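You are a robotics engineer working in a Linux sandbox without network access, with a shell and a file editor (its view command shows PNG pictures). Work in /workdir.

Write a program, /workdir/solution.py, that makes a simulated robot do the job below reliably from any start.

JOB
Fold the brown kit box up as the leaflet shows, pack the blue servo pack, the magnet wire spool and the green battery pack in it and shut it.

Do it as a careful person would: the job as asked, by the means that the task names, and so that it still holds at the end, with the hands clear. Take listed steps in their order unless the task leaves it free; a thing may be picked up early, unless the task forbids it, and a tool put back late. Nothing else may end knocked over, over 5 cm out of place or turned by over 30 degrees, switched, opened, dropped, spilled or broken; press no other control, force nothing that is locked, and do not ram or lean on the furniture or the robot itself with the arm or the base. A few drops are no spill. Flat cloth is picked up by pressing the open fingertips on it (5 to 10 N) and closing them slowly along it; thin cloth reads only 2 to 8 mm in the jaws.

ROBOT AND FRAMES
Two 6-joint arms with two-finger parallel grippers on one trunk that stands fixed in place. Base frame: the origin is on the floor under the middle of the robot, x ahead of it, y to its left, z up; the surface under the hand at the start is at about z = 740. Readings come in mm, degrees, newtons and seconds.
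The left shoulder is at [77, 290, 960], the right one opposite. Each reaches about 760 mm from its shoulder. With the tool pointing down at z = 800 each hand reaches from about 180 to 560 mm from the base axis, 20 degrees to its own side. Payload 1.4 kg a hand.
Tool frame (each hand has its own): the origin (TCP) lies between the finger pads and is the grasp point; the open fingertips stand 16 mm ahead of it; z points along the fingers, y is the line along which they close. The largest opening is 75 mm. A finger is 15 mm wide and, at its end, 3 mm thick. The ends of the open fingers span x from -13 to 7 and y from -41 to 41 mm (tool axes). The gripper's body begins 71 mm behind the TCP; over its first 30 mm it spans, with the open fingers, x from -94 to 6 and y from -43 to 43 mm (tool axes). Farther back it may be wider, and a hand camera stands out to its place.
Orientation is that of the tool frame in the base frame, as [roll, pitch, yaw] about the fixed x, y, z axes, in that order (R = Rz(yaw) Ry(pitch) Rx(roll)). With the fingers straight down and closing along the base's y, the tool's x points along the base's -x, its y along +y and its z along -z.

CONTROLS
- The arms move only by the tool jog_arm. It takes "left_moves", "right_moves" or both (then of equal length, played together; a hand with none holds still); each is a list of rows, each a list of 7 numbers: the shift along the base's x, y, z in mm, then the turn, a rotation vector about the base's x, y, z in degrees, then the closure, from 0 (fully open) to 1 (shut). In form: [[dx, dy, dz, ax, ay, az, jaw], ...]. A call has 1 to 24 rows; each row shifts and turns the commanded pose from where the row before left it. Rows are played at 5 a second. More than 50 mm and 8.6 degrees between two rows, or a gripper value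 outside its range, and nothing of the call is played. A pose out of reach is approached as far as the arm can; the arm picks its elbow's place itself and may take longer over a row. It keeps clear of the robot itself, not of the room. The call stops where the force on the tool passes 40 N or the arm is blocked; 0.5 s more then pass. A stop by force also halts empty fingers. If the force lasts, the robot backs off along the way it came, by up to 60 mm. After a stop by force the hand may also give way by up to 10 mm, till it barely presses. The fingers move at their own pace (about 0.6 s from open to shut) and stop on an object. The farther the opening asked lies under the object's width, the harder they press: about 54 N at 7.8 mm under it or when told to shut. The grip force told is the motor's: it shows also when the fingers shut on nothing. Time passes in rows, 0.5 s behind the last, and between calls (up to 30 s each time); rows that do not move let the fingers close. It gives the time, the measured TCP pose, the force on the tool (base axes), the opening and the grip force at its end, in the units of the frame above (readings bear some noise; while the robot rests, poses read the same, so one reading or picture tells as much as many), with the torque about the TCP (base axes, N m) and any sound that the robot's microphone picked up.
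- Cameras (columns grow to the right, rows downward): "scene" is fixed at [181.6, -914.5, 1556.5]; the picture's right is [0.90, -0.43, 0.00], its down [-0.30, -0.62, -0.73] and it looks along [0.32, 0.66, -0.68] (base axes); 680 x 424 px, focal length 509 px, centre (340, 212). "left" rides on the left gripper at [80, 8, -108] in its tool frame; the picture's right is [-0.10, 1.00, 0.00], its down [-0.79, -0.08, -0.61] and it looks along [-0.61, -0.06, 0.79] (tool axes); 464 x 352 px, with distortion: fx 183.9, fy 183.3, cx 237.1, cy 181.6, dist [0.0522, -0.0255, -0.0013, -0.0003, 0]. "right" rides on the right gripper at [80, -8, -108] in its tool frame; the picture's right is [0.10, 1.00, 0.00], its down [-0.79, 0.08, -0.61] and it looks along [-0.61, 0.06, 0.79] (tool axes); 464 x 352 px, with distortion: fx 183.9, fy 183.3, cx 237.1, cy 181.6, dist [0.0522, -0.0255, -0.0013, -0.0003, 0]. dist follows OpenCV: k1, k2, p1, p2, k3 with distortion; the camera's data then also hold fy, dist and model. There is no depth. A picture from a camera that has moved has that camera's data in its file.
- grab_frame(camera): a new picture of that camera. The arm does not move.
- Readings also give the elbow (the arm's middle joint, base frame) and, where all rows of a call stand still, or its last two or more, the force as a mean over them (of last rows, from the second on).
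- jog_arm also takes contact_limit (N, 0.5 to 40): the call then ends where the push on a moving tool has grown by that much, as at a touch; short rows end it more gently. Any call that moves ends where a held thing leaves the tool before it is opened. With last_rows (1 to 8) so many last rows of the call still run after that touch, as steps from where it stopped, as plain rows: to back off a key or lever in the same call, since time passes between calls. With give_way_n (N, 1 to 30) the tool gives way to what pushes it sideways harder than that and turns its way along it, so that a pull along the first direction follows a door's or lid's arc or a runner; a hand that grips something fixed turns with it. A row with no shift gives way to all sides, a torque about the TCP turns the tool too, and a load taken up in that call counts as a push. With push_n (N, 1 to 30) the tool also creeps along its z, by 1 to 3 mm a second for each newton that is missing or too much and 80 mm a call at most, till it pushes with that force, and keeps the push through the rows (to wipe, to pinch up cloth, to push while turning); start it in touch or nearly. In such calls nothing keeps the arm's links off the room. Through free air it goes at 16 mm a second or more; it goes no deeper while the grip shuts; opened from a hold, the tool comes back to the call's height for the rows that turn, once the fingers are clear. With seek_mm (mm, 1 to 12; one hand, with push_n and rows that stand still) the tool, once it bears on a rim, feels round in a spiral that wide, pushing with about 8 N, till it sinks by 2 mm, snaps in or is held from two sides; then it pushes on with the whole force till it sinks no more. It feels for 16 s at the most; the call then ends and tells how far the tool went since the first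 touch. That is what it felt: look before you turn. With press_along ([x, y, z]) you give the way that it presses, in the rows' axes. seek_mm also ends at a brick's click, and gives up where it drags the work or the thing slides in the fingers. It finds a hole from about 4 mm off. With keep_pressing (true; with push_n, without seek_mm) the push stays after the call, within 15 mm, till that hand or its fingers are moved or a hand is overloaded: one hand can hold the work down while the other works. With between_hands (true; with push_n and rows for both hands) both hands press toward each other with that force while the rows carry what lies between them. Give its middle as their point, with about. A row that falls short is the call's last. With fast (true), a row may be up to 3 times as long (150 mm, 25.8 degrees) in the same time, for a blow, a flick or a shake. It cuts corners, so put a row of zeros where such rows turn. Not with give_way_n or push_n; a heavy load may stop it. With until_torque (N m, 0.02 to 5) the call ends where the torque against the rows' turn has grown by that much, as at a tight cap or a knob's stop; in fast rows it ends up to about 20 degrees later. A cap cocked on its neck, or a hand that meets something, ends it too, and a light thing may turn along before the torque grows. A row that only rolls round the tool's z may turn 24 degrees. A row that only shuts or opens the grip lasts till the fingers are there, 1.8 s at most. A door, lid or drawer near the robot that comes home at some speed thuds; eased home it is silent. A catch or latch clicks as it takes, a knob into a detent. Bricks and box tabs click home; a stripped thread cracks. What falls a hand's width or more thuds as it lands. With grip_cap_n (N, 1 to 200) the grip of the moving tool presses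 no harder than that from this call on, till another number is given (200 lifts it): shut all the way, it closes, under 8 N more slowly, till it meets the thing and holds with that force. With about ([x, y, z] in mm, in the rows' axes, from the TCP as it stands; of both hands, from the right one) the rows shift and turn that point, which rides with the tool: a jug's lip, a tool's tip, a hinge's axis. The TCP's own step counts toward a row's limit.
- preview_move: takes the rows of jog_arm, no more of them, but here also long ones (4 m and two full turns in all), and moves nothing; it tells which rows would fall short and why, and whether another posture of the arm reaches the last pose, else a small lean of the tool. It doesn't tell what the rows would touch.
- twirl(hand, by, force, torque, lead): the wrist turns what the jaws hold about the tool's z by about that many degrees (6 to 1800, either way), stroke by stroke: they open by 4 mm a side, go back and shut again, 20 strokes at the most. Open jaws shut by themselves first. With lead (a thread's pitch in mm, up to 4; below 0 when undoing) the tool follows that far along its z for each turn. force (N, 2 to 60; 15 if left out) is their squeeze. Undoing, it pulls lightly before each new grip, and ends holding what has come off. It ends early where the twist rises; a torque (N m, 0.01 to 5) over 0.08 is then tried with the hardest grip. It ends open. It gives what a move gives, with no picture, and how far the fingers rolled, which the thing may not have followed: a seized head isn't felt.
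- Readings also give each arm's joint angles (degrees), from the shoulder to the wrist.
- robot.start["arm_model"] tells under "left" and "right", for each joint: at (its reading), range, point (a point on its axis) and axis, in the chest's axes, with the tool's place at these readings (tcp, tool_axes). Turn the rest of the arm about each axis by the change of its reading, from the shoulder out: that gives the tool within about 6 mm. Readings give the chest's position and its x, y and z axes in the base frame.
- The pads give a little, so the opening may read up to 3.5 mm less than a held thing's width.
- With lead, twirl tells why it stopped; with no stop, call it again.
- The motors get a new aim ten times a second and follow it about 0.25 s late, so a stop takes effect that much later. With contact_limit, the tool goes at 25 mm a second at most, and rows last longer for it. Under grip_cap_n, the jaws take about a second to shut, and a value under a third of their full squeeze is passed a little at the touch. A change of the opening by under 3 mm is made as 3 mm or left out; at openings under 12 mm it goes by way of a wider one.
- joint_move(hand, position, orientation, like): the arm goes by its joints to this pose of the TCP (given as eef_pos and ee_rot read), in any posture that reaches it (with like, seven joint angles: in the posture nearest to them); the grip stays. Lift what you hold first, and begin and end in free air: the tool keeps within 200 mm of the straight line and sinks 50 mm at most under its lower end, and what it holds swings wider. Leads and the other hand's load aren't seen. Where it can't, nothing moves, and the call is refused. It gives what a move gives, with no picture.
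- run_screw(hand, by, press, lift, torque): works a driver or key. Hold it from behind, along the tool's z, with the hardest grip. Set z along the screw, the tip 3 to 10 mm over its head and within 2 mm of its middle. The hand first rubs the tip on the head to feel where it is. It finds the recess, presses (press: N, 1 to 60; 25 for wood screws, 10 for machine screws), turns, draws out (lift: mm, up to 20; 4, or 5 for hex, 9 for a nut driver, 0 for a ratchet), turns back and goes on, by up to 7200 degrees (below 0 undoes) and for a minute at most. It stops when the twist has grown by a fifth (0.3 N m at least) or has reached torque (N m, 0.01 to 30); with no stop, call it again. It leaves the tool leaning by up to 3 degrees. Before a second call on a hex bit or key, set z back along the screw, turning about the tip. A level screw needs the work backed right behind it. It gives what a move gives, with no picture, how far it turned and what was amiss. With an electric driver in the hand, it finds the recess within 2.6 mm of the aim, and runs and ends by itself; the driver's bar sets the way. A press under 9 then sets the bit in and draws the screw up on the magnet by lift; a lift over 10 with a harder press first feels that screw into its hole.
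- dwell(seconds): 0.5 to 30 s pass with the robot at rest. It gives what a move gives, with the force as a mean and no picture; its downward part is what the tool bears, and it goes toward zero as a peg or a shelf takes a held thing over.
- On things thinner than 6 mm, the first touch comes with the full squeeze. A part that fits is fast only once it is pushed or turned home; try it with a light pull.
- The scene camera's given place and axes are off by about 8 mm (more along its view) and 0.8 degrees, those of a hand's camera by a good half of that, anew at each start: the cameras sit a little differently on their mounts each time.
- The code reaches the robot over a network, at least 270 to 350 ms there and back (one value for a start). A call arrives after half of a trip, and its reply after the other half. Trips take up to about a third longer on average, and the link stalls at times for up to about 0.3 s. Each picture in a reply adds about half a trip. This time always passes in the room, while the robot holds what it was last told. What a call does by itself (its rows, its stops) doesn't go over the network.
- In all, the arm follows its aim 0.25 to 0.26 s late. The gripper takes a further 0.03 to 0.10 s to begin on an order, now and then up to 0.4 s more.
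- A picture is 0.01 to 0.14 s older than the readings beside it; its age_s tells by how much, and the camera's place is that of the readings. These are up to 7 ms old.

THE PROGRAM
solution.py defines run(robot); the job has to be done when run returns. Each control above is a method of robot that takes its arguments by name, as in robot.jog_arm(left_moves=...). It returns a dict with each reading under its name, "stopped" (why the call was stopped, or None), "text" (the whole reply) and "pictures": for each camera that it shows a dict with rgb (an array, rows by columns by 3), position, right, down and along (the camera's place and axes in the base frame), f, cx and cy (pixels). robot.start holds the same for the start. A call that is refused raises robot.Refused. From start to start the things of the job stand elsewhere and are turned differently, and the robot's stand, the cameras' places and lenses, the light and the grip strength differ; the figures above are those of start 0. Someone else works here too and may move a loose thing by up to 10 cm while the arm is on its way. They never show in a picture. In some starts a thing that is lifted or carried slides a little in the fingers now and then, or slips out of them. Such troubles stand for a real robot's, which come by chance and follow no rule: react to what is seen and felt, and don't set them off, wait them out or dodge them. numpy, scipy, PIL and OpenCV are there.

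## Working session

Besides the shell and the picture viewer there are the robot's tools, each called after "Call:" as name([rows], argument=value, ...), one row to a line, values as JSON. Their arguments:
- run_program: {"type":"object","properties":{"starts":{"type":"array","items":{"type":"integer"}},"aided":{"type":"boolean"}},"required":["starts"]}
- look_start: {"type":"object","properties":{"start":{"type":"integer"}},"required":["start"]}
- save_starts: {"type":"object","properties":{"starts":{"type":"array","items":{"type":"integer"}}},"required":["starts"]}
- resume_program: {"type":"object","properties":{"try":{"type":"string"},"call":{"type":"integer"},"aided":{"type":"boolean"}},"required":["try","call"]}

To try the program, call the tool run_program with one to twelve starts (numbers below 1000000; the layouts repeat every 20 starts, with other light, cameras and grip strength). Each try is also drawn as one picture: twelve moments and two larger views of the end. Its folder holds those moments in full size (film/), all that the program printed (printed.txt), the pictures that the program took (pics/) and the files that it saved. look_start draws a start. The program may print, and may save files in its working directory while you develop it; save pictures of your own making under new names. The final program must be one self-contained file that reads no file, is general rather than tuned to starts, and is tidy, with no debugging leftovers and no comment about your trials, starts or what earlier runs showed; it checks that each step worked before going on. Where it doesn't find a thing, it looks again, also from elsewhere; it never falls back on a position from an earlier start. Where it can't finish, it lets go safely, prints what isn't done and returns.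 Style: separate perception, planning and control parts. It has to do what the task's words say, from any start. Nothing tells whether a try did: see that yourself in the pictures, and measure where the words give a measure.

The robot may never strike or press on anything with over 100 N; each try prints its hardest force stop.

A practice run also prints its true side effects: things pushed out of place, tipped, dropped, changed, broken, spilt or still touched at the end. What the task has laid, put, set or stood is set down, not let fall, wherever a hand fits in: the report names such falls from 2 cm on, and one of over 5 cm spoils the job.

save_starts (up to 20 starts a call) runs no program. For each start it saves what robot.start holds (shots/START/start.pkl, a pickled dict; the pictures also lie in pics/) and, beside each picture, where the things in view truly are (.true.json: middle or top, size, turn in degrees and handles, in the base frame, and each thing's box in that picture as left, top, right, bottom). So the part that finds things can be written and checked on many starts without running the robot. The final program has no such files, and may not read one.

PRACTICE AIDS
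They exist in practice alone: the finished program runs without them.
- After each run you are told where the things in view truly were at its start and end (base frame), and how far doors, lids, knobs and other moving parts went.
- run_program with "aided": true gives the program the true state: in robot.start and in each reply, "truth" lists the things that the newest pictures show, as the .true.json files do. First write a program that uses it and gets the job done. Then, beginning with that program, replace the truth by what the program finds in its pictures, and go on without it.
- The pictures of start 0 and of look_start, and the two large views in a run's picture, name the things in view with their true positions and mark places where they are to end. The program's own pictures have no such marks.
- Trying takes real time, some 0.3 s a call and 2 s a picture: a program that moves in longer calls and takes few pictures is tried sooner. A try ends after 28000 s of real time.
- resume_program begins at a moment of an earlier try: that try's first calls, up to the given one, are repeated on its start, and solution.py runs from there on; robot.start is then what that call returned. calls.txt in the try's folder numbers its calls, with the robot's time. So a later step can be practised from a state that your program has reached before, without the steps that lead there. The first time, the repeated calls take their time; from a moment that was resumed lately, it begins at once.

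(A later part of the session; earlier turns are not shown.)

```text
start 110: the program ran to its end; ended at 1159 s after 447 calls; force stops 0; side effects: kit servo is still touched; picture: runs/088_start110/film.png
truly, at the start (base frame, mm): brown kit box middle [447.0, 5.0, 741.0], turned 174.0 degrees; blue servo pack middle [627.0, 33.0, 752.0], turned -22.0 degrees; brown kit box inside top [447.0, 3.0, 743.0], turned 174.0 degrees; magnet wire spool middle [649.0, -117.0, 751.0], turned -42.0 degrees; green battery pack middle [626.0, -201.0, 751.0], turned 110.0 degrees; brown kit box right lid wing middle [328.0, -180.0, 741.0], turned to 0.0 degrees (shut 90.0, open 0.0); brown kit box right front ear middle [350.0, 116.0, 741.0], turned to -0.0 degrees (shut 90.0, open 0.0); brown kit box lid middle [426.0, -188.0, 741.0], turned to 0.0 degrees (shut 90.0, open 0.0); brown kit box right back ear middle [328.0, -82.0, 741.0], turned to 0.0 degrees (shut 90.0, open 0.0); brown kit box back wall middle [436.0, -94.0, 741.0], turned to -0.0 degrees (shut 90.0, open 0.0); brown kit box right side middle [339.0, 16.0, 741.0], turned to -0.0 degrees (shut 90.0, open 0.0); brown kit box lid flap middle [417.0, -276.0, 741.0], turned to 0.0 degrees (shut 90.0, open 0.0); brown kit box front wall middle [457.0, 103.0, 741.0], turned to -0.0 degrees (shut 90.0, open 0.0); brown kit box wall top middle [460.0, 131.0, 741.0], turned to -0.0 degrees (shut 90.0, open 0.0); brown kit box inner wall middle [463.0, 158.0, 741.0], turned to 0.0 degrees (shut 90.0, open 0.0); red t-shirt middle [395.0, 302.0, 775.0], its own corners (two of the hem, then the upper outer ends) [[350.0, 296.0, 743.0], [390.0, 289.0, 741.0], [441.0, 229.0, 741.0], [375.0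, 403.0, 741.0]], the middle of its top edge [449.0, 316.0, 747.0], 20% lying open
truly, at the end (base frame, mm): brown kit box middle [348.0, 34.0, 741.0], turned -172.0 degrees; blue servo pack middle [628.0, 33.0, 802.0], turned -14.0 degrees; brown kit box inside top [349.0, 32.0, 743.0], turned -172.0 degrees; magnet wire spool middle [649.0, -117.0, 751.0], turned -42.0 degrees; green battery pack middle [626.0, -201.0, 751.0], turned 110.0 degrees; brown kit box lid flap middle [379.0, -188.0, 873.0], turned to 59.4 degrees (shut 90.0, open 0.0); brown kit box left side middle [432.0, 46.0, 766.0], turned to 89.0 degrees (shut 90.0, open 0.0); brown kit box right lid wing middle [294.0, -137.0, 828.0], turned to 96.7 degrees (shut 90.0, open 0.0); brown kit box left back ear middle [415.0, -31.0, 766.0], turned to 84.8 degrees (shut 90.0, open 0.0); folded blue t-shirt middle [446.0, -451.0, 771.0], turned -89.0 degrees; brown kit box left lid wing middle [448.0, -115.0, 828.0], turned to 96.1 degrees (shut 90.0, open 0.0); folded blue t-shirt middle [449.0, -446.0, 750.0], turned -91.0 degrees; brown kit box lid middle [372.0, -135.0, 812.0], turned to 0.3 degrees (shut 90.0, open 0.0); green t-shirt middle [653.0, 314.0, 775.0], its own corners (two of the hem, then the upper outer ends) [[698.0, 320.0, 743.0], [658.0, 327.0, 741.0], [607.0, 387.0, 741.0], [673.0, 213.0, 741.0]], the middle of its top edge [599.0, 300.0, 747.0], 20% lying open; brown kit box back wall middle [361.0, -60.0, 756.0], turned to 36.0 degrees (shut 90.0, open 0.0); brown kit box wall top middle [338.0, 105.0, 791.0], turned to 85.1 degrees (shut 90.0, open 0.0)
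truly, parts that move: brown kit box right lid wing turns from 90 (shut) to 0 (open) degrees: 0 at the start, 0 to 170.8 on the way, 96.7 at the end; brown kit box right front ear turns from 90 (shut) to 0 (open) degrees: -0 at the start, -28.2 to 157.3 on the way, 89.6 at the end; brown kit box lid turns from 90 (shut) to 0 (open) degrees: 0 at the start, -0.2 to 9.5 on the way, 0.3 at the end; brown kit box right back ear turns from 90 (shut) to 0 (open) degrees: 0 at the start, -28.5 to 157.6 on the way, 86.1 at the end; brown kit box back wall turns from 90 (shut) to 0 (open) degrees: -0 at the start, -3.3 to 90.5 on the way, 36 at the end; brown kit box right side turns from 90 (shut) to 0 (open) degrees: -0 at the start, -0 to 148.9 on the way, 90.3 at the end; brown kit box lid flap turns from 90 (shut) to 0 (open) degrees: 0 at the start, 0 to 113.2 on the way, 59.4 at the end; brown kit box front wall turns from 90 (shut) to 0 (open) degrees: -0 at the start, -2 to 90.7 on the way, 89.4 at the end
Not done: packing the blue servo pack, packing the magnet wire spool, packing the green battery pack, shutting the lid.  Cause: the part has come down on something.
The hands are not back at rest: the part has come down on something.

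start 111: the program ran to its end; ended at 1090 s after 446 calls; force stops 1, the hardest at 40 N; side effects: none; picture: runs/088_start111/film.png
truly, at the start (base frame, mm): brown kit box middle [336.0, 101.0, 741.0], turned -178.0 degrees; blue servo pack middle [576.0, 175.0, 752.0], turned 99.0 degrees; brown kit box inside top [336.0, 99.0, 743.0], turned -178.0 degrees; magnet wire spool middle [606.0, 42.0, 751.0], turned 34.0 degrees; green battery pack middle [553.0, -61.0, 751.0], turned 89.0 degrees; blue tray middle [329.0, -520.0, 757.0], turned -90.0 degrees; brown kit box inner wall middle [331.0, 255.0, 741.0], turned to 0.0 degrees (shut 90.0, open 0.0); brown kit box wall top middle [332.0, 228.0, 741.0], turned to -0.0 degrees (shut 90.0, open 0.0); brown kit box front wall middle [333.0, 200.0, 741.0], turned to -0.0 degrees (shut 90.0, open 0.0); brown kit box right front ear middle [224.0, 198.0, 741.0], turned to -0.0 degrees (shut 90.0, open 0.0); brown kit box left front ear middle [441.0, 204.0, 741.0], turned to -0.0 degrees (shut 90.0, open 0.0); folded blue t-shirt middle [396.0, -300.0, 771.0], turned -89.0 degrees; brown kit box right side middle [227.0, 97.0, 741.0], turned to -0.0 degrees (shut 90.0, open 0.0); red t-shirt middle [345.0, 452.0, 775.0], its own corners (two of the hem, then the upper outer ends) [[299.0, 446.0, 743.0], [340.0, 439.0, 741.0], [391.0, 380.0, 741.0], [325.0, 554.0, 741.0]], the middle of its top edge [398.0, 466.0, 747.0], 20% lying open; yellow tray middle [532.0, -520.0, 755.0], turned -90.0 degrees; folded blue t-shirt middle [399.0, -295.0, 750.0], turned -91.0 degrees
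truly, at the end (base frame, mm): brown kit box middle [330.0, -3.0, 741.0], turned -164.0 degrees; blue servo pack middle [307.0, -38.0, 755.0], turned 9.0 degrees; brown kit box inside top [330.0, -5.0, 743.0], turned -164.0 degrees; magnet wire spool middle [374.0, 11.0, 754.0], turned 73.0 degrees; green battery pack middle [288.0, 13.0, 754.0], turned -164.0 degrees; folded blue t-shirt middle [395.0, -309.0, 771.0], turned -87.0 degrees; red t-shirt middle [345.0, 452.0, 775.0], its own corners (two of the hem, then the upper outer ends) [[299.0, 446.0, 743.0], [340.0, 439.0, 741.0], [391.0, 380.0, 741.0], [325.0, 554.0, 741.0]], the middle of its top edge [398.0, 466.0, 747.0], 20% lying open; folded blue t-shirt middle [399.0, -304.0, 750.0], turned -89.0 degrees; blue tray middle [329.0, -520.0, 757.0], turned -90.0 degrees; brown kit box right back ear middle [295.0, -87.0, 766.0], turned to 89.4 degrees (shut 90.0, open 0.0); brown kit box wall top middle [310.0, 66.0, 791.0], turned to 86.3 degrees (shut 90.0, open 0.0); brown kit box front wall middle [309.0, 69.0, 766.0], turned to 89.5 degrees (shut 90.0, open 0.0); brown kit box back wall middle [351.0, -76.0, 766.0], turned to 87.6 degrees (shut 90.0, open 0.0); brown kit box inner wall middle [311.0, 63.0, 767.0], turned to 94.1 degrees (shut 90.0, open 0.0); brown kit box lid flap middle [312.0, 58.0, 764.0], turned to 83.1 degrees (shut 90.0, open 0.0); brown kit box left back ear middle [404.0, -56.0, 766.0], turned to 89.4 degrees (shut 90.0, open 0.0)
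truly, parts that move: brown kit box inner wall turns from 90 (shut) to 0 (open) degrees: 0 at the start, 0 to 139.9 on the way, 94.1 at the end; brown kit box wall top turns from 90 (shut) to 0 (open) degrees: -0 at the start, -4.2 to 88 on the way, 86.3 at the end; brown kit box front wall turns from 90 (shut) to 0 (open) degrees: -0 at the start, -0.9 to 90.7 on the way, 89.5 at the end; brown kit box right front ear turns from 90 (shut) to 0 (open) degrees: -0 at the start, -36.8 to 156.9 on the way, 89.6 at the end; brown kit box left front ear turns from 90 (shut) to 0 (open) degrees: -0 at the start, -25.3 to 155.7 on the way, 89.6 at the end; brown kit box right side turns from 90 (shut) to 0 (open) degrees: -0 at the start, -0 to 151.7 on the way, 89.9 at the end; brown kit box lid flap turns from 90 (shut) to 0 (open) degrees: 0 at the start, 0 to 113.9 on the way, 83.1 at the end; brown kit box right lid wing turns from 90 (shut) to 0 (open) degrees: 0 at the start, 0 to 168.2 on the way, 93.7 at the end

start 116: the program ran to its end; ended at 1283 s after 543 calls; force stops 2, the hardest at 40 N; side effects: none; picture: runs/088_start116/film.png
truly, at the start (base frame, mm): brown kit box middle [397.0, 133.0, 741.0], turned -179.0 degrees; blue servo pack middle [580.0, 218.0, 752.0], turned -103.0 degrees; brown kit box inside top [397.0, 131.0, 743.0], turned -179.0 degrees; magnet wire spool middle [603.0, 122.0, 751.0], turned -113.0 degrees; green battery pack middle [595.0, -56.0, 751.0], turned -14.0 degrees; brown kit box right lid wing middle [303.0, -65.0, 741.0], turned to 0.0 degrees (shut 90.0, open 0.0); brown kit box right back ear middle [290.0, 32.0, 741.0], turned to 0.0 degrees (shut 90.0, open 0.0); brown kit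 box right front ear middle [286.0, 231.0, 741.0], turned to -0.0 degrees (shut 90.0, open 0.0); brown kit box lid middle [401.0, -60.0, 741.0], turned to 0.0 degrees (shut 90.0, open 0.0); brown kit box front wall middle [395.0, 232.0, 741.0], turned to -0.0 degrees (shut 90.0, open 0.0); brown kit box wall top middle [394.0, 260.0, 741.0], turned to -0.0 degrees (shut 90.0, open 0.0); brown kit box back wall middle [399.0, 34.0, 741.0], turned to -0.0 degrees (shut 90.0, open 0.0); brown kit box inner wall middle [394.0, 288.0, 741.0], turned to 0.0 degrees (shut 90.0, open 0.0); brown kit box right side middle [288.0, 131.0, 741.0], turned to -0.0 degrees (shut 90.0, open 0.0); brown kit box lid flap middle [403.0, -150.0, 741.0], turned to 0.0 degrees (shut 90.0, open 0.0); brown kit box left front ear middle [503.0, 236.0, 741.0], turned to -0.0 degrees (shut 90.0, open 0.0)
truly, at the end (base frame, mm): brown kit box middle [334.0, 1.0, 741.0], turned -164.0 degrees; blue servo pack middle [308.0, -35.0, 755.0], turned 16.0 degrees; brown kit box inside top [335.0, -1.0, 743.0], turned -164.0 degrees; magnet wire spool middle [369.0, 11.0, 754.0], turned -68.0 degrees; green battery pack middle [296.0, 16.0, 754.0], turned 15.0 degrees; folded blue t-shirt middle [395.0, -304.0, 771.0], turned -87.0 degrees; red t-shirt middle [345.0, 452.0, 775.0], its own corners (two of the hem, then the upper outer ends) [[299.0, 446.0, 743.0], [340.0, 439.0, 741.0], [391.0, 380.0, 741.0], [325.0, 554.0, 741.0]], the middle of its top edge [398.0, 466.0, 747.0], 20% lying open; folded blue t-shirt middle [399.0, -300.0, 750.0], turned -90.0 degrees; blue tray middle [329.0, -520.0, 757.0], turned -90.0 degrees; brown kit box wall top middle [315.0, 70.0, 791.0], turned to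 83.3 degrees (shut 90.0, open 0.0); brown kit box right back ear middle [299.0, -83.0, 766.0], turned to 89.4 degrees (shut 90.0, open 0.0); brown kit box front wall middle [314.0, 73.0, 766.0], turned to 89.5 degrees (shut 90.0, open 0.0); brown kit box inner wall middle [316.0, 66.0, 767.0], turned to 95.8 degrees (shut 90.0, open 0.0); brown kit box lid flap middle [317.0, 62.0, 764.0], turned to 84.6 degrees (shut 90.0, open 0.0); brown kit box back wall middle [355.0, -72.0, 766.0], turned to 87.6 degrees (shut 90.0, open 0.0); yellow tray middle [532.0, -520.0, 755.0], turned -90.0 degrees
truly, parts that move: brown kit box right lid wing turns from 90 (shut) to 0 (open) degrees: 0 at the start, 0 to 171.3 on the way, 95.9 at the end; brown kit box right back ear turns from 90 (shut) to 0 (open) degrees: 0 at the start, -29.1 to 157.8 on the way, 89.4 at the end; brown kit box right front ear turns from 90 (shut) to 0 (open) degrees: -0 at the start, -28.8 to 156.9 on the way, 89.6 at the end; brown kit box lid turns from 90 (shut) to 0 (open) degrees: 0 at the start, -0.2 to 95.1 on the way, 95.1 at the end; brown kit box front wall turns from 90 (shut) to 0 (open) degrees: -0 at the start, -0.4 to 90.7 on the way, 89.5 at the end; brown kit box wall top turns from 90 (shut) to 0 (open) degrees: -0 at the start, -1.6 to 88.2 on the way, 83.3 at the end; brown kit box back wall turns from 90 (shut) to 0 (open) degrees: -0 at the start, -1.4 to 90.5 on the way, 87.6 at the end; brown kit box inner wall turns from 90 (shut) to 0 (open) degrees: 0 at the start, 0 to 134.2 on the way, 95.8 at the end

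start 117: the program ran to its end; ended at 1259 s after 523 calls; force stops 2, the hardest at 45 N; side effects: none; picture: runs/088_start117/film.png
truly, at the start (base frame, mm): brown kit box middle [336.0, 55.0, 741.0], turned -176.0 degrees; blue servo pack middle [580.0, 123.0, 752.0], turned 176.0 degrees; brown kit box inside top [336.0, 53.0, 743.0], turned -176.0 degrees; magnet wire spool middle [584.0, 33.0, 751.0], turned 9.0 degrees; green battery pack middle [589.0, -62.0, 751.0], turned -92.0 degrees; brown kit box inner wall middle [326.0, 209.0, 741.0], turned to 0.0 degrees (shut 90.0, open 0.0); brown kit box wall top middle [328.0, 182.0, 741.0], turned to -0.0 degrees (shut 90.0, open 0.0); brown kit box front wall middle [329.0, 154.0, 741.0], turned to -0.0 degrees (shut 90.0, open 0.0); brown kit box left front ear middle [438.0, 162.0, 741.0], turned to -0.0 degrees (shut 90.0, open 0.0); brown kit box right back ear middle [234.0, -51.0, 741.0], turned to 0.0 degrees (shut 90.0, open 0.0); brown kit box right front ear middle [221.0, 148.0, 741.0], turned to -0.0 degrees (shut 90.0, open 0.0); brown kit box right lid wing middle [250.0, -147.0, 741.0], turned to 0.0 degrees (shut 90.0, open 0.0); brown kit box back wall middle [342.0, -44.0, 741.0], turned to -0.0 degrees (shut 90.0, open 0.0); red t-shirt middle [345.0, 402.0, 775.0], its own corners (two of the hem, then the upper outer ends) [[300.0, 396.0, 743.0], [340.0, 389.0, 741.0], [391.0, 329.0, 741.0], [325.0, 503.0, 741.0]], the middle of its top edge [399.0, 416.0, 747.0], 20% lying open; brown kit box lid middle [348.0, -138.0, 741.0], turned to 0.0 degrees (shut 90.0, open 0.0); brown kit box right side middle [227.0, 48.0, 741.0], turned to -0.0 degrees (shut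 90.0, open 0.0)
truly, at the end (base frame, mm): brown kit box middle [346.0, -102.0, 741.0], turned 176.0 degrees; blue servo pack middle [317.0, -127.0, 755.0], turned 177.0 degrees; brown kit box inside top [346.0, -104.0, 743.0], turned 176.0 degrees; magnet wire spool middle [379.0, -99.0, 754.0], turned 26.0 degrees; green battery pack middle [311.0, -71.0, 754.0], turned -179.0 degrees; red t-shirt middle [345.0, 401.0, 775.0], its own corners (two of the hem, then the upper outer ends) [[300.0, 396.0, 743.0], [340.0, 389.0, 741.0], [393.0, 329.0, 741.0], [325.0, 503.0, 741.0]], the middle of its top edge [399.0, 416.0, 747.0], 20% lying open; folded blue t-shirt middle [396.0, -356.0, 771.0], turned -90.0 degrees; folded blue t-shirt middle [400.0, -353.0, 750.0], turned -92.0 degrees; brown kit box right back ear middle [284.0, -169.0, 766.0], turned to 89.5 degrees (shut 90.0, open 0.0); brown kit box back wall middle [341.0, -177.0, 766.0], turned to 88.9 degrees (shut 90.0, open 0.0); brown kit box left back ear middle [397.0, -176.0, 766.0], turned to 91.3 degrees (shut 90.0, open 0.0); brown kit box lid middle [346.0, -108.0, 787.0], turned to 93.8 degrees (shut 90.0, open 0.0); blue tray middle [329.0, -570.0, 757.0], turned -90.0 degrees; brown kit box right lid wing middle [269.0, -100.0, 769.0], turned to 96.6 degrees (shut 90.0, open 0.0); brown kit box right side middle [262.0, -96.0, 766.0], turned to 89.6 degrees (shut 90.0, open 0.0); brown kit box left lid wing middle [423.0, -111.0, 769.0], turned to 96.2 degrees (shut 90.0, open 0.0)
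truly, parts that move: brown kit box inner wall turns from 90 (shut) to 0 (open) degrees: 0 at the start, 0 to 134.8 on the way, 97 at the end; brown kit box wall top turns from 90 (shut) to 0 (open) degrees: -0 at the start, -0.4 to 88.3 on the way, 82.1 at the end; brown kit box front wall turns from 90 (shut) to 0 (open) degrees: -0 at the start, -0 to 90.6 on the way, 89.5 at the end; brown kit box left front ear turns from 90 (shut) to 0 (open) degrees: -0 at the start, -33.6 to 152.6 on the way, 89.6 at the end; brown kit box right back ear turns from 90 (shut) to 0 (open) degrees: 0 at the start, -24.3 to 158 on the way, 89.5 at the end; brown kit box right front ear turns from 90 (shut) to 0 (open) degrees: -0 at the start, -24.1 to 155.9 on the way, 89.6 at the end; brown kit box right lid wing turns from 90 (shut) to 0 (open) degrees: 0 at the start, 0 to 172 on the way, 96.6 at the end; brown kit box back wall turns from 90 (shut) to 0 (open) degrees: -0 at the start, -2.4 to 90.5 on the way, 88.9 at the end

start 102: the program ran to its end; ended at 1016 s after 441 calls; force stops 0; side effects: none; picture: runs/088_start102/film.png
truly, at the start (base frame, mm): brown kit box middle [353.0, 72.0, 741.0], turned -150.0 degrees; blue servo pack middle [559.0, 133.0, 752.0], turned -86.0 degrees; brown kit box inside top [354.0, 71.0, 743.0], turned -150.0 degrees; magnet wire spool middle [580.0, 9.0, 751.0], turned 180.0 degrees; green battery pack middle [586.0, -106.0, 751.0], turned -109.0 degrees; brown kit box right back ear middle [310.0, -68.0, 741.0], turned to 0.0 degrees (shut 90.0, open 0.0); brown kit box front wall middle [303.0, 158.0, 741.0], turned to -0.0 degrees (shut 90.0, open 0.0); brown kit box left front ear middle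 [396.0, 214.0, 741.0], turned to -0.0 degrees (shut 90.0, open 0.0); brown kit box wall top middle [289.0, 182.0, 741.0], turned to -0.0 degrees (shut 90.0, open 0.0); brown kit box right lid wing middle [368.0, -147.0, 741.0], turned to 0.0 degrees (shut 90.0, open 0.0); brown kit box inner wall middle [275.0, 205.0, 741.0], turned to 0.0 degrees (shut 90.0, open 0.0); brown kit box left side middle [447.0, 127.0, 741.0], turned to -0.0 degrees (shut 90.0, open 0.0); brown kit box back wall middle [404.0, -13.0, 741.0], turned to -0.0 degrees (shut 90.0, open 0.0); brown kit box right side middle [260.0, 17.0, 741.0], turned to -0.0 degrees (shut 90.0, open 0.0); brown kit box lid middle [451.0, -94.0, 741.0], turned to 0.0 degrees (shut 90.0, open 0.0); brown kit box right front ear middle [209.0, 104.0, 741.0], turned to -0.0 degrees (shut 90.0, open 0.0)
truly, at the end (base frame, mm): brown kit box middle [343.0, -93.0, 741.0], turned 177.0 degrees; blue servo pack middle [309.0, -118.0, 755.0], turned 177.0 degrees; brown kit box inside top [343.0, -95.0, 743.0], turned 177.0 degrees; magnet wire spool middle [370.0, -92.0, 754.0], turned -141.0 degrees; green battery pack middle [309.0, -63.0, 754.0], turned -179.0 degrees; red t-shirt middle [345.0, 402.0, 775.0], its own corners (two of the hem, then the upper outer ends) [[300.0, 396.0, 743.0], [340.0, 389.0, 741.0], [391.0, 329.0, 741.0], [325.0, 503.0, 741.0]], the middle of its top edge [399.0, 416.0, 747.0], 20% lying open; folded blue t-shirt middle [396.0, -350.0, 771.0], turned -89.0 degrees; folded blue t-shirt middle [399.0, -346.0, 750.0], turned -91.0 degrees; brown kit box back wall middle [339.0, -168.0, 766.0], turned to 87.6 degrees (shut 90.0, open 0.0); brown kit box right back ear middle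 [283.0, -161.0, 766.0], turned to 89.7 degrees (shut 90.0, open 0.0); brown kit box left back ear middle [396.0, -167.0, 766.0], turned to 89.7 degrees (shut 90.0, open 0.0); brown kit box lid middle [343.0, -100.0, 788.0], turned to 94.8 degrees (shut 90.0, open 0.0); blue tray middle [329.0, -570.0, 757.0], turned -90.0 degrees; brown kit box right lid wing middle [266.0, -93.0, 769.0], turned to 96.3 degrees (shut 90.0, open 0.0); brown kit box right side middle [259.0, -88.0, 766.0], turned to 89.6 degrees (shut 90.0, open 0.0); brown kit box left lid wing middle [421.0, -102.0, 769.0], turned to 94.9 degrees (shut 90.0, open 0.0)
truly, parts that move: brown kit box right back ear turns from 90 (shut) to 0 (open) degrees: 0 at the start, -29.4 to 157.6 on the way, 89.7 at the end; brown kit box front wall turns from 90 (shut) to 0 (open) degrees: -0 at the start, -0.1 to 90.6 on the way, 89.4 at the end; brown kit box left front ear turns from 90 (shut) to 0 (open) degrees: -0 at the start, -27 to 154.6 on the way, 89.6 at the end; brown kit box wall top turns from 90 (shut) to 0 (open) degrees: -0 at the start, -0.5 to 88 on the way, 82.6 at the end; brown kit box right lid wing turns from 90 (shut) to 0 (open) degrees: 0 at the start, 0 to 172 on the way, 96.3 at the end; brown kit box inner wall turns from 90 (shut) to 0 (open) degrees: 0 at the start, 0 to 133.4 on the way, 96.5 at the end; brown kit box left side turns from 90 (shut) to 0 (open) degrees: -0 at the start, -0 to 148.4 on the way, 89.6 at the end; brown kit box back wall turns from 90 (shut) to 0 (open) degrees: -0 at the start, -1.7 to 90.5 on the way, 87.6 at the end

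start 113: the program ran to its end; ended at 1659 s after 677 calls; force stops 0; side effects: none; picture: runs/088_start113/film.png
truly, at the start (base frame, mm): brown kit box middle [409.0, 86.0, 741.0], turned 178.0 degrees; blue servo pack middle [617.0, 93.0, 752.0], turned 72.0 degrees; brown kit box inside top [409.0, 84.0, 743.0], turned 178.0 degrees; magnet wire spool middle [667.0, -18.0, 751.0], turned 49.0 degrees; green battery pack middle [644.0, -118.0, 751.0], turned -139.0 degrees; brown kit box right lid wing middle [305.0, -107.0, 741.0], turned to 0.0 degrees (shut 90.0, open 0.0); brown kit box right front ear middle [304.0, 190.0, 741.0], turned to -0.0 degrees (shut 90.0, open 0.0); brown kit box front wall middle [413.0, 185.0, 741.0], turned to -0.0 degrees (shut 90.0, open 0.0); brown kit box wall top middle [414.0, 213.0, 741.0], turned to -0.0 degrees (shut 90.0, open 0.0); brown kit box lid middle [403.0, -108.0, 741.0], turned to 0.0 degrees (shut 90.0, open 0.0); brown kit box right side middle [301.0, 89.0, 741.0], turned to -0.0 degrees (shut 90.0, open 0.0); brown kit box right back ear middle [298.0, -9.0, 741.0], turned to 0.0 degrees (shut 90.0, open 0.0); brown kit box inner wall middle [415.0, 240.0, 741.0], turned to 0.0 degrees (shut 90.0, open 0.0); brown kit box lid flap middle [400.0, -197.0, 741.0], turned to 0.0 degrees (shut 90.0, open 0.0); brown kit box back wall middle [406.0, -14.0, 741.0], turned to -0.0 degrees (shut 90.0, open 0.0); brown kit box left front ear middle [521.0, 182.0, 741.0], turned to -0.0 degrees (shut 90.0, open 0.0)
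truly, at the end (base frame, mm): brown kit box middle [364.0, -72.0, 741.0], turned -175.0 degrees; blue servo pack middle [333.0, -103.0, 755.0], turned -174.0 degrees; brown kit box inside top [365.0, -74.0, 743.0], turned -175.0 degrees; green battery pack middle [326.0, -52.0, 754.0], turned -177.0 degrees; red t-shirt middle [395.0, 402.0, 775.0], its own corners (two of the hem, then the upper outer ends) [[349.0, 396.0, 743.0], [390.0, 389.0, 741.0], [441.0, 330.0, 741.0], [375.0, 504.0, 741.0]], the middle of its top edge [448.0, 416.0, 747.0], 20% lying open; folded blue t-shirt middle [445.0, -357.0, 771.0], turned -90.0 degrees; folded blue t-shirt middle [449.0, -346.0, 750.0], turned -91.0 degrees; brown kit box right back ear middle [315.0, -149.0, 766.0], turned to 89.4 degrees (shut 90.0, open 0.0); brown kit box back wall middle [371.0, -147.0, 766.0], turned to 87.6 degrees (shut 90.0, open 0.0); brown kit box left back ear middle [427.0, -138.0, 766.0], turned to 89.4 degrees (shut 90.0, open 0.0); brown kit box right lid wing middle [287.0, -84.0, 768.0], turned to 95.2 degrees (shut 90.0, open 0.0); blue tray middle [379.0, -570.0, 757.0], turned -90.0 degrees; brown kit box right side middle [281.0, -80.0, 766.0], turned to 90.1 degrees (shut 90.0, open 0.0); brown kit box lid middle [365.0, -79.0, 787.0], turned to 95.1 degrees (shut 90.0, open 0.0); brown kit box left lid wing middle [442.0, -70.0, 769.0], turned to 96.0 degrees (shut 90.0, open 0.0); brown kit box left side middle [448.0, -64.0, 766.0], turned to 89.7 degrees (shut 90.0, open 0.0)
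truly, parts that move: brown kit box right lid wing turns from 90 (shut) to 0 (open) degrees: 0 at the start, 0 to 170.1 on the way, 95.2 at the end; brown kit box right front ear turns from 90 (shut) to 0 (open) degrees: -0 at the start, -78.9 to 157.1 on the way, 89.6 at the end; brown kit box front wall turns from 90 (shut) to 0 (open) degrees: -0 at the start, -2.6 to 90.7 on the way, 89.4 at the end; brown kit box wall top turns from 90 (shut) to 0 (open) degrees: -0 at the start, -0.6 to 86.7 on the way, 83.4 at the end; brown kit box lid turns from 90 (shut) to 0 (open) degrees: 0 at the start, -0.5 to 95.1 on the way, 95.1 at the end; brown kit box right side turns from 90 (shut) to 0 (open) degrees: -0 at the start, -0 to 162.6 on the way, 90.1 at the end; brown kit box right back ear turns from 90 (shut) to 0 (open) degrees: 0 at the start, -78.9 to 156.7 on the way, 89.4 at the end; brown kit box inner wall turns from 90 (shut) to 0 (open) degrees: 0 at the start, 0 to 139.4 on the way, 95.8 at the end

start 114: the program ran to its end; ended at 1203 s after 489 calls; force stops 0; side effects: none; picture: runs/088_start114/film.png
truly, at the start (base frame, mm): brown kit box middle [295.0, 120.0, 741.0], turned -153.0 degrees; blue servo pack middle [567.0, 214.0, 752.0], turned 23.0 degrees; brown kit box inside top [296.0, 119.0, 743.0], turned -153.0 degrees; magnet wire spool middle [536.0, 88.0, 751.0], turned 120.0 degrees; green battery pack middle [537.0, -61.0, 751.0], turned -108.0 degrees; brown kit box right back ear middle [244.0, -17.0, 741.0], turned to 0.0 degrees (shut 90.0, open 0.0); brown kit box left front ear middle [345.0, 259.0, 741.0], turned to -0.0 degrees (shut 90.0, open 0.0); brown kit box right lid wing middle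 [299.0, -99.0, 741.0], turned to 0.0 degrees (shut 90.0, open 0.0); brown kit box back wall middle [341.0, 32.0, 741.0], turned to -0.0 degrees (shut 90.0, open 0.0); brown kit box left side middle [392.0, 170.0, 741.0], turned to -0.0 degrees (shut 90.0, open 0.0); brown kit box lid middle [384.0, -51.0, 741.0], turned to 0.0 degrees (shut 90.0, open 0.0); brown kit box right side middle [199.0, 70.0, 741.0], turned to -0.0 degrees (shut 90.0, open 0.0); brown kit box front wall middle [249.0, 208.0, 741.0], turned to -0.0 degrees (shut 90.0, open 0.0); brown kit box wall top middle [236.0, 233.0, 741.0], turned to -0.0 degrees (shut 90.0, open 0.0); brown kit box inner wall middle [224.0, 257.0, 741.0], turned to 0.0 degrees (shut 90.0, open 0.0); red t-shirt middle [295.0, 452.0, 775.0], its own corners (two of the hem, then the upper outer ends) [[249.0, 446.0, 743.0], [290.0, 439.0, 741.0], [341.0, 380.0, 741.0], [275.0, 554.0, 741.0]], the middle of its top edge [348.0, 466.0, 747.0], 20% lying open
truly, at the end (base frame, mm): brown kit box middle [281.0, 1.0, 741.0], turned -167.0 degrees; blue servo pack middle [257.0, -38.0, 755.0], turned -163.0 degrees; brown kit box inside top [281.0, -1.0, 743.0], turned -167.0 degrees; magnet wire spool middle [311.0, 12.0, 754.0], turned 150.0 degrees; green battery pack middle [245.0, 21.0, 754.0], turned -171.0 degrees; folded blue t-shirt middle [345.0, -305.0, 771.0], turned -90.0 degrees; red t-shirt middle [295.0, 452.0, 775.0], its own corners (two of the hem, then the upper outer ends) [[249.0, 446.0, 743.0], [290.0, 439.0, 741.0], [341.0, 380.0, 741.0], [275.0, 554.0, 741.0]], the middle of its top edge [348.0, 466.0, 747.0], 20% lying open; folded blue t-shirt middle [350.0, -301.0, 750.0], turned -93.0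 degrees; blue tray middle [279.0, -520.0, 757.0], turned -90.0 degrees; brown kit box right back ear middle [242.0, -82.0, 766.0], turned to 89.7 degrees (shut 90.0, open 0.0); brown kit box wall top middle [264.0, 70.0, 791.0], turned to 83.7 degrees (shut 90.0, open 0.0); brown kit box back wall middle [298.0, -73.0, 766.0], turned to 87.6 degrees (shut 90.0, open 0.0); yellow tray middle [482.0, -520.0, 755.0], turned -90.0 degrees; brown kit box front wall middle [263.0, 73.0, 766.0], turned to 89.4 degrees (shut 90.0, open 0.0); brown kit box inner wall middle [265.0, 67.0, 767.0], turned to 95.4 degrees (shut 90.0, open 0.0); green t-shirt middle [553.0, 465.0, 775.0], its own corners (two of the hem, then the upper outer ends) [[598.0, 470.0, 743.0], [557.0, 477.0, 741.0], [507.0, 537.0, 741.0], [573.0, 363.0, 741.0]], the middle of its top edge [499.0, 451.0, 747.0], 20% lying open
truly, parts that move: brown kit box right back ear turns from 90 (shut) to 0 (open) degrees: 0 at the start, -26.2 to 157.6 on the way, 89.7 at the end; brown kit box left front ear turns from 90 (shut) to 0 (open) degrees: -0 at the start, -27.8 to 157.7 on the way, 89.6 at the end; brown kit box right lid wing turns from 90 (shut) to 0 (open) degrees: 0 at the start, 0 to 171.3 on the way, 96 at the end; brown kit box back wall turns from 90 (shut) to 0 (open) degrees: -0 at the start, -1.3 to 90.5 on the way, 87.6 at the end; brown kit box left side turns from 90 (shut) to 0 (open) degrees: -0 at the start, -0 to 148.8 on the way, 90.3 at the end; brown kit box lid turns from 90 (shut) to 0 (open) degrees: 0 at the start, -0.3 to 95 on the way, 95 at the end; brown kit box right side turns from 90 (shut) to 0 (open) degrees: -0 at the start, -0 to 147.8 on the way, 89.7 at the end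; brown kit box front wall turns from 90 (shut) to 0 (open) degrees: -0 at the start, -1.3 to 90.6 on the way, 89.4 at the end
```

```bash
cd /workdir; ls runs/088_start108 runs/088_start108/pics | head -30; ls runs/088_start108/pics | wc -l; sed -n 1,5p runs/088_start108/calls.txt | cut -c1-300; cat dev/hook.py
```

```text
runs/088_start108:
calls.txt
film
film.png
pics
printed.txt
solution.py

runs/088_start108/pics:
000_left.json
000_left.png
000_right.json
000_right.png
000_scene.json
000_scene.png
006_scene.json
006_scene.png
007_left.json
007_left.png
009_left.json
009_left.png
012_left.json
012_left.png
016_left.json
016_left.png
019_right.json
019_right.png
021_right.json
021_right.png
024_right.json
152
1 0.9 s joint_move
2 3.0 s jog_arm
3 4.1 s joint_move
4 7.1 s jog_arm
5 7.6 s grab_frame
def felt_(a): return a.frame.axes.T @ vec(*a.rig.reading[a.hand + "_contact_force"])
"""development wrapper: builds the program from src/, logs, and compares with the truth"""
import sys,glob,pickle,time,traceback
exec(''.join(open(f).read() for f in sorted(glob.glob('/workdir/src/*.py'))))
np.set_printoptions(precision=1,suppress=True,linewidth=220)
def tname(n):
    n=n.replace('brown kit box','').strip()
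    return {'':'floor','lid flap':'flap'}.get(n,n.replace('left','far').replace('right','near').replace('lid wing','wing'))
SHORT=dict(zip(PANEL_NAMES,'floor fw wt iw bw lid flap fs ffe fbe fwg ns nfe nbe nwg'.split()))
TIME_UP=1400
class TimeUp(BaseException): pass
class Spy:
    def __init__(s,robot):
        s.robot=robot; s.start=robot.start; s.Refused=robot.Refused; s.T={}; s.log=[]; s.n=0; s.time=0; s.take('start',{},robot.start)
    def take(s,k,kw,r):
        s.seen={tname(t['name']):t for t in r.get('truth',[])}; s.T.update(s.seen); s.log.append((k,kw,r)); s.time=r.get('time_s',s.time)
        ex=[(a,v) for a,v in r.items() if not any(a.endswith(x) for x in ['_pos','_rot','_force','_torque','_width',' angles','_elbow','position','axes',' force']) and a not in ('text','truth','pictures','time_s','arm_model') and v is not None and 'joints allow' not in a and 'so far' not in a and 'left the tool' not in str(v)]
        if ex and k in('jog_arm','joint_move','dwell') and not r.get('stopped'): P('NOTE',str(ex)[:130])
        return r
    def __getattr__(s,k):
        def f(**kw):
            if s.time>TIME_UP: raise TimeUp()
            s.n+=1; return s.take(k,kw,getattr(s.robot,k)(**kw))
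        return f
    def frame(s):
        b=s.T.get('floor'); return b and Frame(vec(*b['centre'][:2],740),wrap(b['yaw']+180))
SPY=JOB=None; VERBOSE=set(); STACK=[]; BASEN=0
def P(*a): print('%d/%.0f'%(SPY.n+BASEN,SPY.time) if SPY else '',*a)
def F(f): return '(%.0f,%.0f,%.0f)'%(*f.origin[:2],f.yaw)
def truth(names=None): return ' '.join('%s=%.0f'%(SHORT[n],t['now']) for n,t in SPY.seen.items() if 'now' in t and abs(t['now'])>1.5 and (names is None or n in names))
def tpart(p,inbox):
    t=SPY.T.get(p.name)
    if not t: return ''
    f=Frame(vec(*t['centre']),t.get('yaw',0)); return F(SPY.frame().relative(f) if inbox else f)+('' if t['centre'][2]<758 else 'z%.0f'%t['centre'][2])
def patch_(cls,name,after=None,before=None):
    f=getattr(cls,name) if cls else globals()[name]
    def g(*a,**k):
        ctx=before(*a,**k) if before else None; STACK.append(name); t=time.process_time()
        try: r=f(*a,**k)
        finally: STACK.pop()
        if after: after(r,ctx,time.process_time()-t,*a,**k)
        return r
    setattr(cls,name,g) if cls else globals().__setitem__(name,g)
def _see(r,d0,t,w,hand):
    s=LAST[0]; tf=SPY.frame(); tr=lambda n:SPY.seen.get(n,{}).get('now')
    folds=' '.join('%s %.0f%s(%.0f)'%(SHORT[n],w.angles[k],'' if tr(n) is None else '/%.0f'%tr(n),w.doubts[k]) for k,n in enumerate(PANEL_NAMES) if d0[k]>KNOWN or (tr(n) is not None and abs(tr(n)-w.angles[k])>7))
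    P(' see',hand[0],'m%.2f/%.0f'%(s.match,s.support),'NONE' if r is None else F(w.frame)+' z%+.0f'%(r.origin[2]-740),'T'+F(tf) if tf else '',folds)
LAST=[None]
patch_(BoxFit,'solve',lambda r,*a,**k:LAST.__setitem__(0,r if LAST[0] is None or r.match>=LAST[0].match else LAST[0]))
patch_(Watch,'see_box',_see,lambda w,h:(LAST.__setitem__(0,None),w.doubts.copy())[1])
patch_(Watch,'survey',lambda r,c,t,w,*a:P('survey',r,F(w.frame),'T'+F(SPY.frame()) if SPY.frame() else '',[(p.name[:4],F(f)) for p,f in w.places.items()],[c.offsets for c in w.chains.values()],'%.0fs'%t))
patch_(Watch,'see_parts',lambda r,c,t,w,h,ps:P(' parts',h[0],' '.join('%s %s T%s'%(p.name[:4],(F(w.packed[p])+'in' if p in w.packed else F(r[p])) if p in r else '-',tpart(p,p in w.packed)) for p in ps)))
patch_(Watch,'find_packed',lambda r,c,t,w,h,p:P(' inside',p.name[:4],F(r[0]),'fit %.2f'%r[1],'T'+tpart(p,True)))
patch_(Watch,'see_load',lambda r,c,t,*a:P(' load',r.round(0)))
patch_(None,'choose_station',lambda r,c,t,site,o,steps,later=():r and P('station',F(site.frame),'->',F(r),'%.0f>%.0f'%tuple(rate_stations(site,steps,vec(*[(*f.origin[:2],f.yaw) for f in (site.frame,r)]))),'%.0fs'%t))
CH=[None]
patch_(None,'choose',lambda r,*a,**k:CH.__setitem__(0,r)); patch_(None,'plan_carry',lambda r,*a,**k:CH.__setitem__(0,r[1]))
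patch_(Job,'let_go',None,lambda j:P('LETGO'))
def _stroke(name):
    def before(h,arm,*a):
        st=CH[0]; P(name.upper(),getattr(getattr(a[0],'crease',a[0]),'panel',getattr(a[0],'name','')) if a else '',arm.hand[0],' '.join('%.0f'%v if np.ndim(v)==0 and not isinstance(v,tuple) else str([getattr(u,'panel',np.round(u) if isinstance(u,float) else u) for u in v]).replace('np.float64','') for v in st.values) if st else '','room %.0f'%st.room if st else '',*['%.0f'%x for x in a[2:] if isinstance(x,(float,bool,np.bool_,int))])
    patch_(Hands,name,None,before)
for n in vars(Hands).copy():
    if n not in('withdraw','push_lid','let_go','plant','follow','descend') and n[0]!='_': _stroke(n)
def _play(r,arms,t,rig,*a,**k):
    if VERBOSE&set(STACK) and 'travel' not in STACK:
        for x in arms: P('    %s g%s e%s F%s w%.0f/%.0f'%(x.hand[0],x.goal.round(0),(x.tip-x.goal).round(0),felt_(x).round(0),x.width,x.gap),truth(WATCHED))
WATCHED=None
patch_(Rig,'play',_play,lambda rig,*a,**k:[x for x in rig.arms.values() if x.rows]); patch_(Rig,'travel')
def snapshot(tag):
    w,rig=JOB.watch,JOB.rig; rb=w.robot; w.robot=rig.robot=None
    import copy
    st=dict(n=SPY.n+BASEN,T=SPY.T,cams={h:(c.chain.offsets,c.mount.place,c.mount.axes,c.stated.place,c.stated.axes) for h,c in w.cameras.items()},pal={h:vars(p) for h,p in w.palettes.items()},
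        frame=vars(w.frame),drift=w.drift,angles=w.angles.copy(),doubts=w.doubts.copy(),clutter=w.clutter[0].distance<0,places={p.name:vars(f) for p,f in w.places.items()},packed={p.name:vars(f) for p,f in w.packed.items()},
        arms={h:dict(lag_up=a.lag_up,lag_down=a.lag_down,command=a.command,gap=a.gap,rest=a in JOB.resting) for h,a in rig.arms.items()},reading={k:v for k,v in rig.reading.items() if k!='pictures'},
        latest={h:{k:v for k,v in vars(p).items() if k!='eye'} for h,p in w.latest.items()})
    w.robot=rig.robot=rb; pickle.dump(st,open('snap_%s.pkl'%tag,'wb')); P('== snapshot',tag)
def restore(robot,path):
    global BASEN
    st=pickle.load(open(path,'rb')); BASEN=st['n']; SPY.T={**st['T'],**SPY.T}
    HandCamera.__init__=lambda s,hand,start:(setattr(s,'hand',hand),setattr(s,'chain',Chain(hand,st['cams'][hand][0])),setattr(s,'mount',Eye(*st['cams'][hand][1:3])),setattr(s,'stated',Eye(*st['cams'][hand][3:])))[0]
    robot.start={**st['reading'],**robot.start}; job=Job(robot); w=job.watch
    w.palettes={h:Palette(**p) for h,p in st['pal'].items()}; w.frame=Frame(**st['frame']); w.drift,w.angles,w.doubts=st['drift'],st['angles'],st['doubts']; w.clutter=[Slab(st['clutter'],CLUTTER_HEIGHT)]
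    w.places={p:Frame(**st['places'][p.name]) for p in PARTS if p.name in st['places']}
    w.packed={p:Frame(**st['packed'][p.name]) for p in PARTS if p.name in st.get('packed',{})}
    for h,d in st['latest'].items(): w.latest[h]=p=Picture.__new__(Picture); vars(p).update(d)
    for h,d in st['arms'].items():
        a=job.rig[h]; a.take_up(d['command']); a.lag_up,a.lag_down,a.gap=d['lag_up'],d['lag_down'],d['gap']; a.frame=w.frame
        if d['rest']: job.resting.add(a)
    return job
def steps_from(job,first=0,last=99):
    for k,st in list(enumerate(job.steps()))[first:last]:
        try: job.persist(*st[1:]); job.rest(*job.holding)
        except Failed as e:
            P('FAILED',st[0],e); job.let_go()
            if k<3: raise
        snapshot(str(k))
    job.rest(*job.rig.arms.values()); SPY.grab_frame(camera='scene')
_Stopped=Stopped.__init__
def _st(s,*a): _Stopped(s,*a); P('STOP',str(a)[:110])
Stopped.__init__=_st
def wrapped(f,snap=None):
    def run(robot):
        global SPY,JOB
        sys.stdout=open('out.txt','w',buffering=1); SPY=Spy(robot)
        try: JOB=restore(SPY,snap(robot) if callable(snap) else snap) if snap else Job(SPY); f(JOB)
        except (Stopped,Failed,TimeUp) as e: P('ABORT',repr(e)[:300])
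        except Exception: P('CRASH',traceback.format_exc()[-1500:])
        finally:
            P('end',truth(),'cpu %.0f'%time.process_time()); pickle.dump(SPY.log,open('log.pkl','wb'))
    return run
patch_(Hands,'squeeze_front',lambda r,n,t,h,arm,*a:P('  squeezed',r,'n%d w%.1f'%(SPY.n-n,arm.width),arm.tip.round(0)),lambda *a:SPY.n)
patch_(Hands,'tuck_front',lambda r,*a:P('  clicked',r))
patch_(Hands,'plant',lambda r,n,t,h,arm,p,v:P('  plant want %.0f aim %.0f got %.0f n%d F%s'%(p.inside,*r,SPY.n-n,felt_(arm).round(0))),lambda *a:SPY.n)

def find_snap(pattern):
    def f(robot):
        c=[(abs(pickle.load(open(p,'rb'))['reading']['time_s']-robot.start.get('time_s',0))+norm(vec(*pickle.load(open(p,'rb'))['reading']['left_eef_pos'])-robot.start.get('left_eef_pos',0))/50,p) for p in glob.glob('/workdir/runs/'+pattern)]
        d,p=min(c); print('snap',p,d,list(robot.start)); open('base.txt','w').write(str(pickle.load(open(p,'rb'))['n'])); open('snapfrom.txt','w').write(p); return p
    return f

NT={}
def lim(n,k):
    def f(*a):
        NT[n]=NT.get(n,0)+1
        if NT[n]>k: raise Failed('enough')
    patch_(Hands,n,None,f)
```

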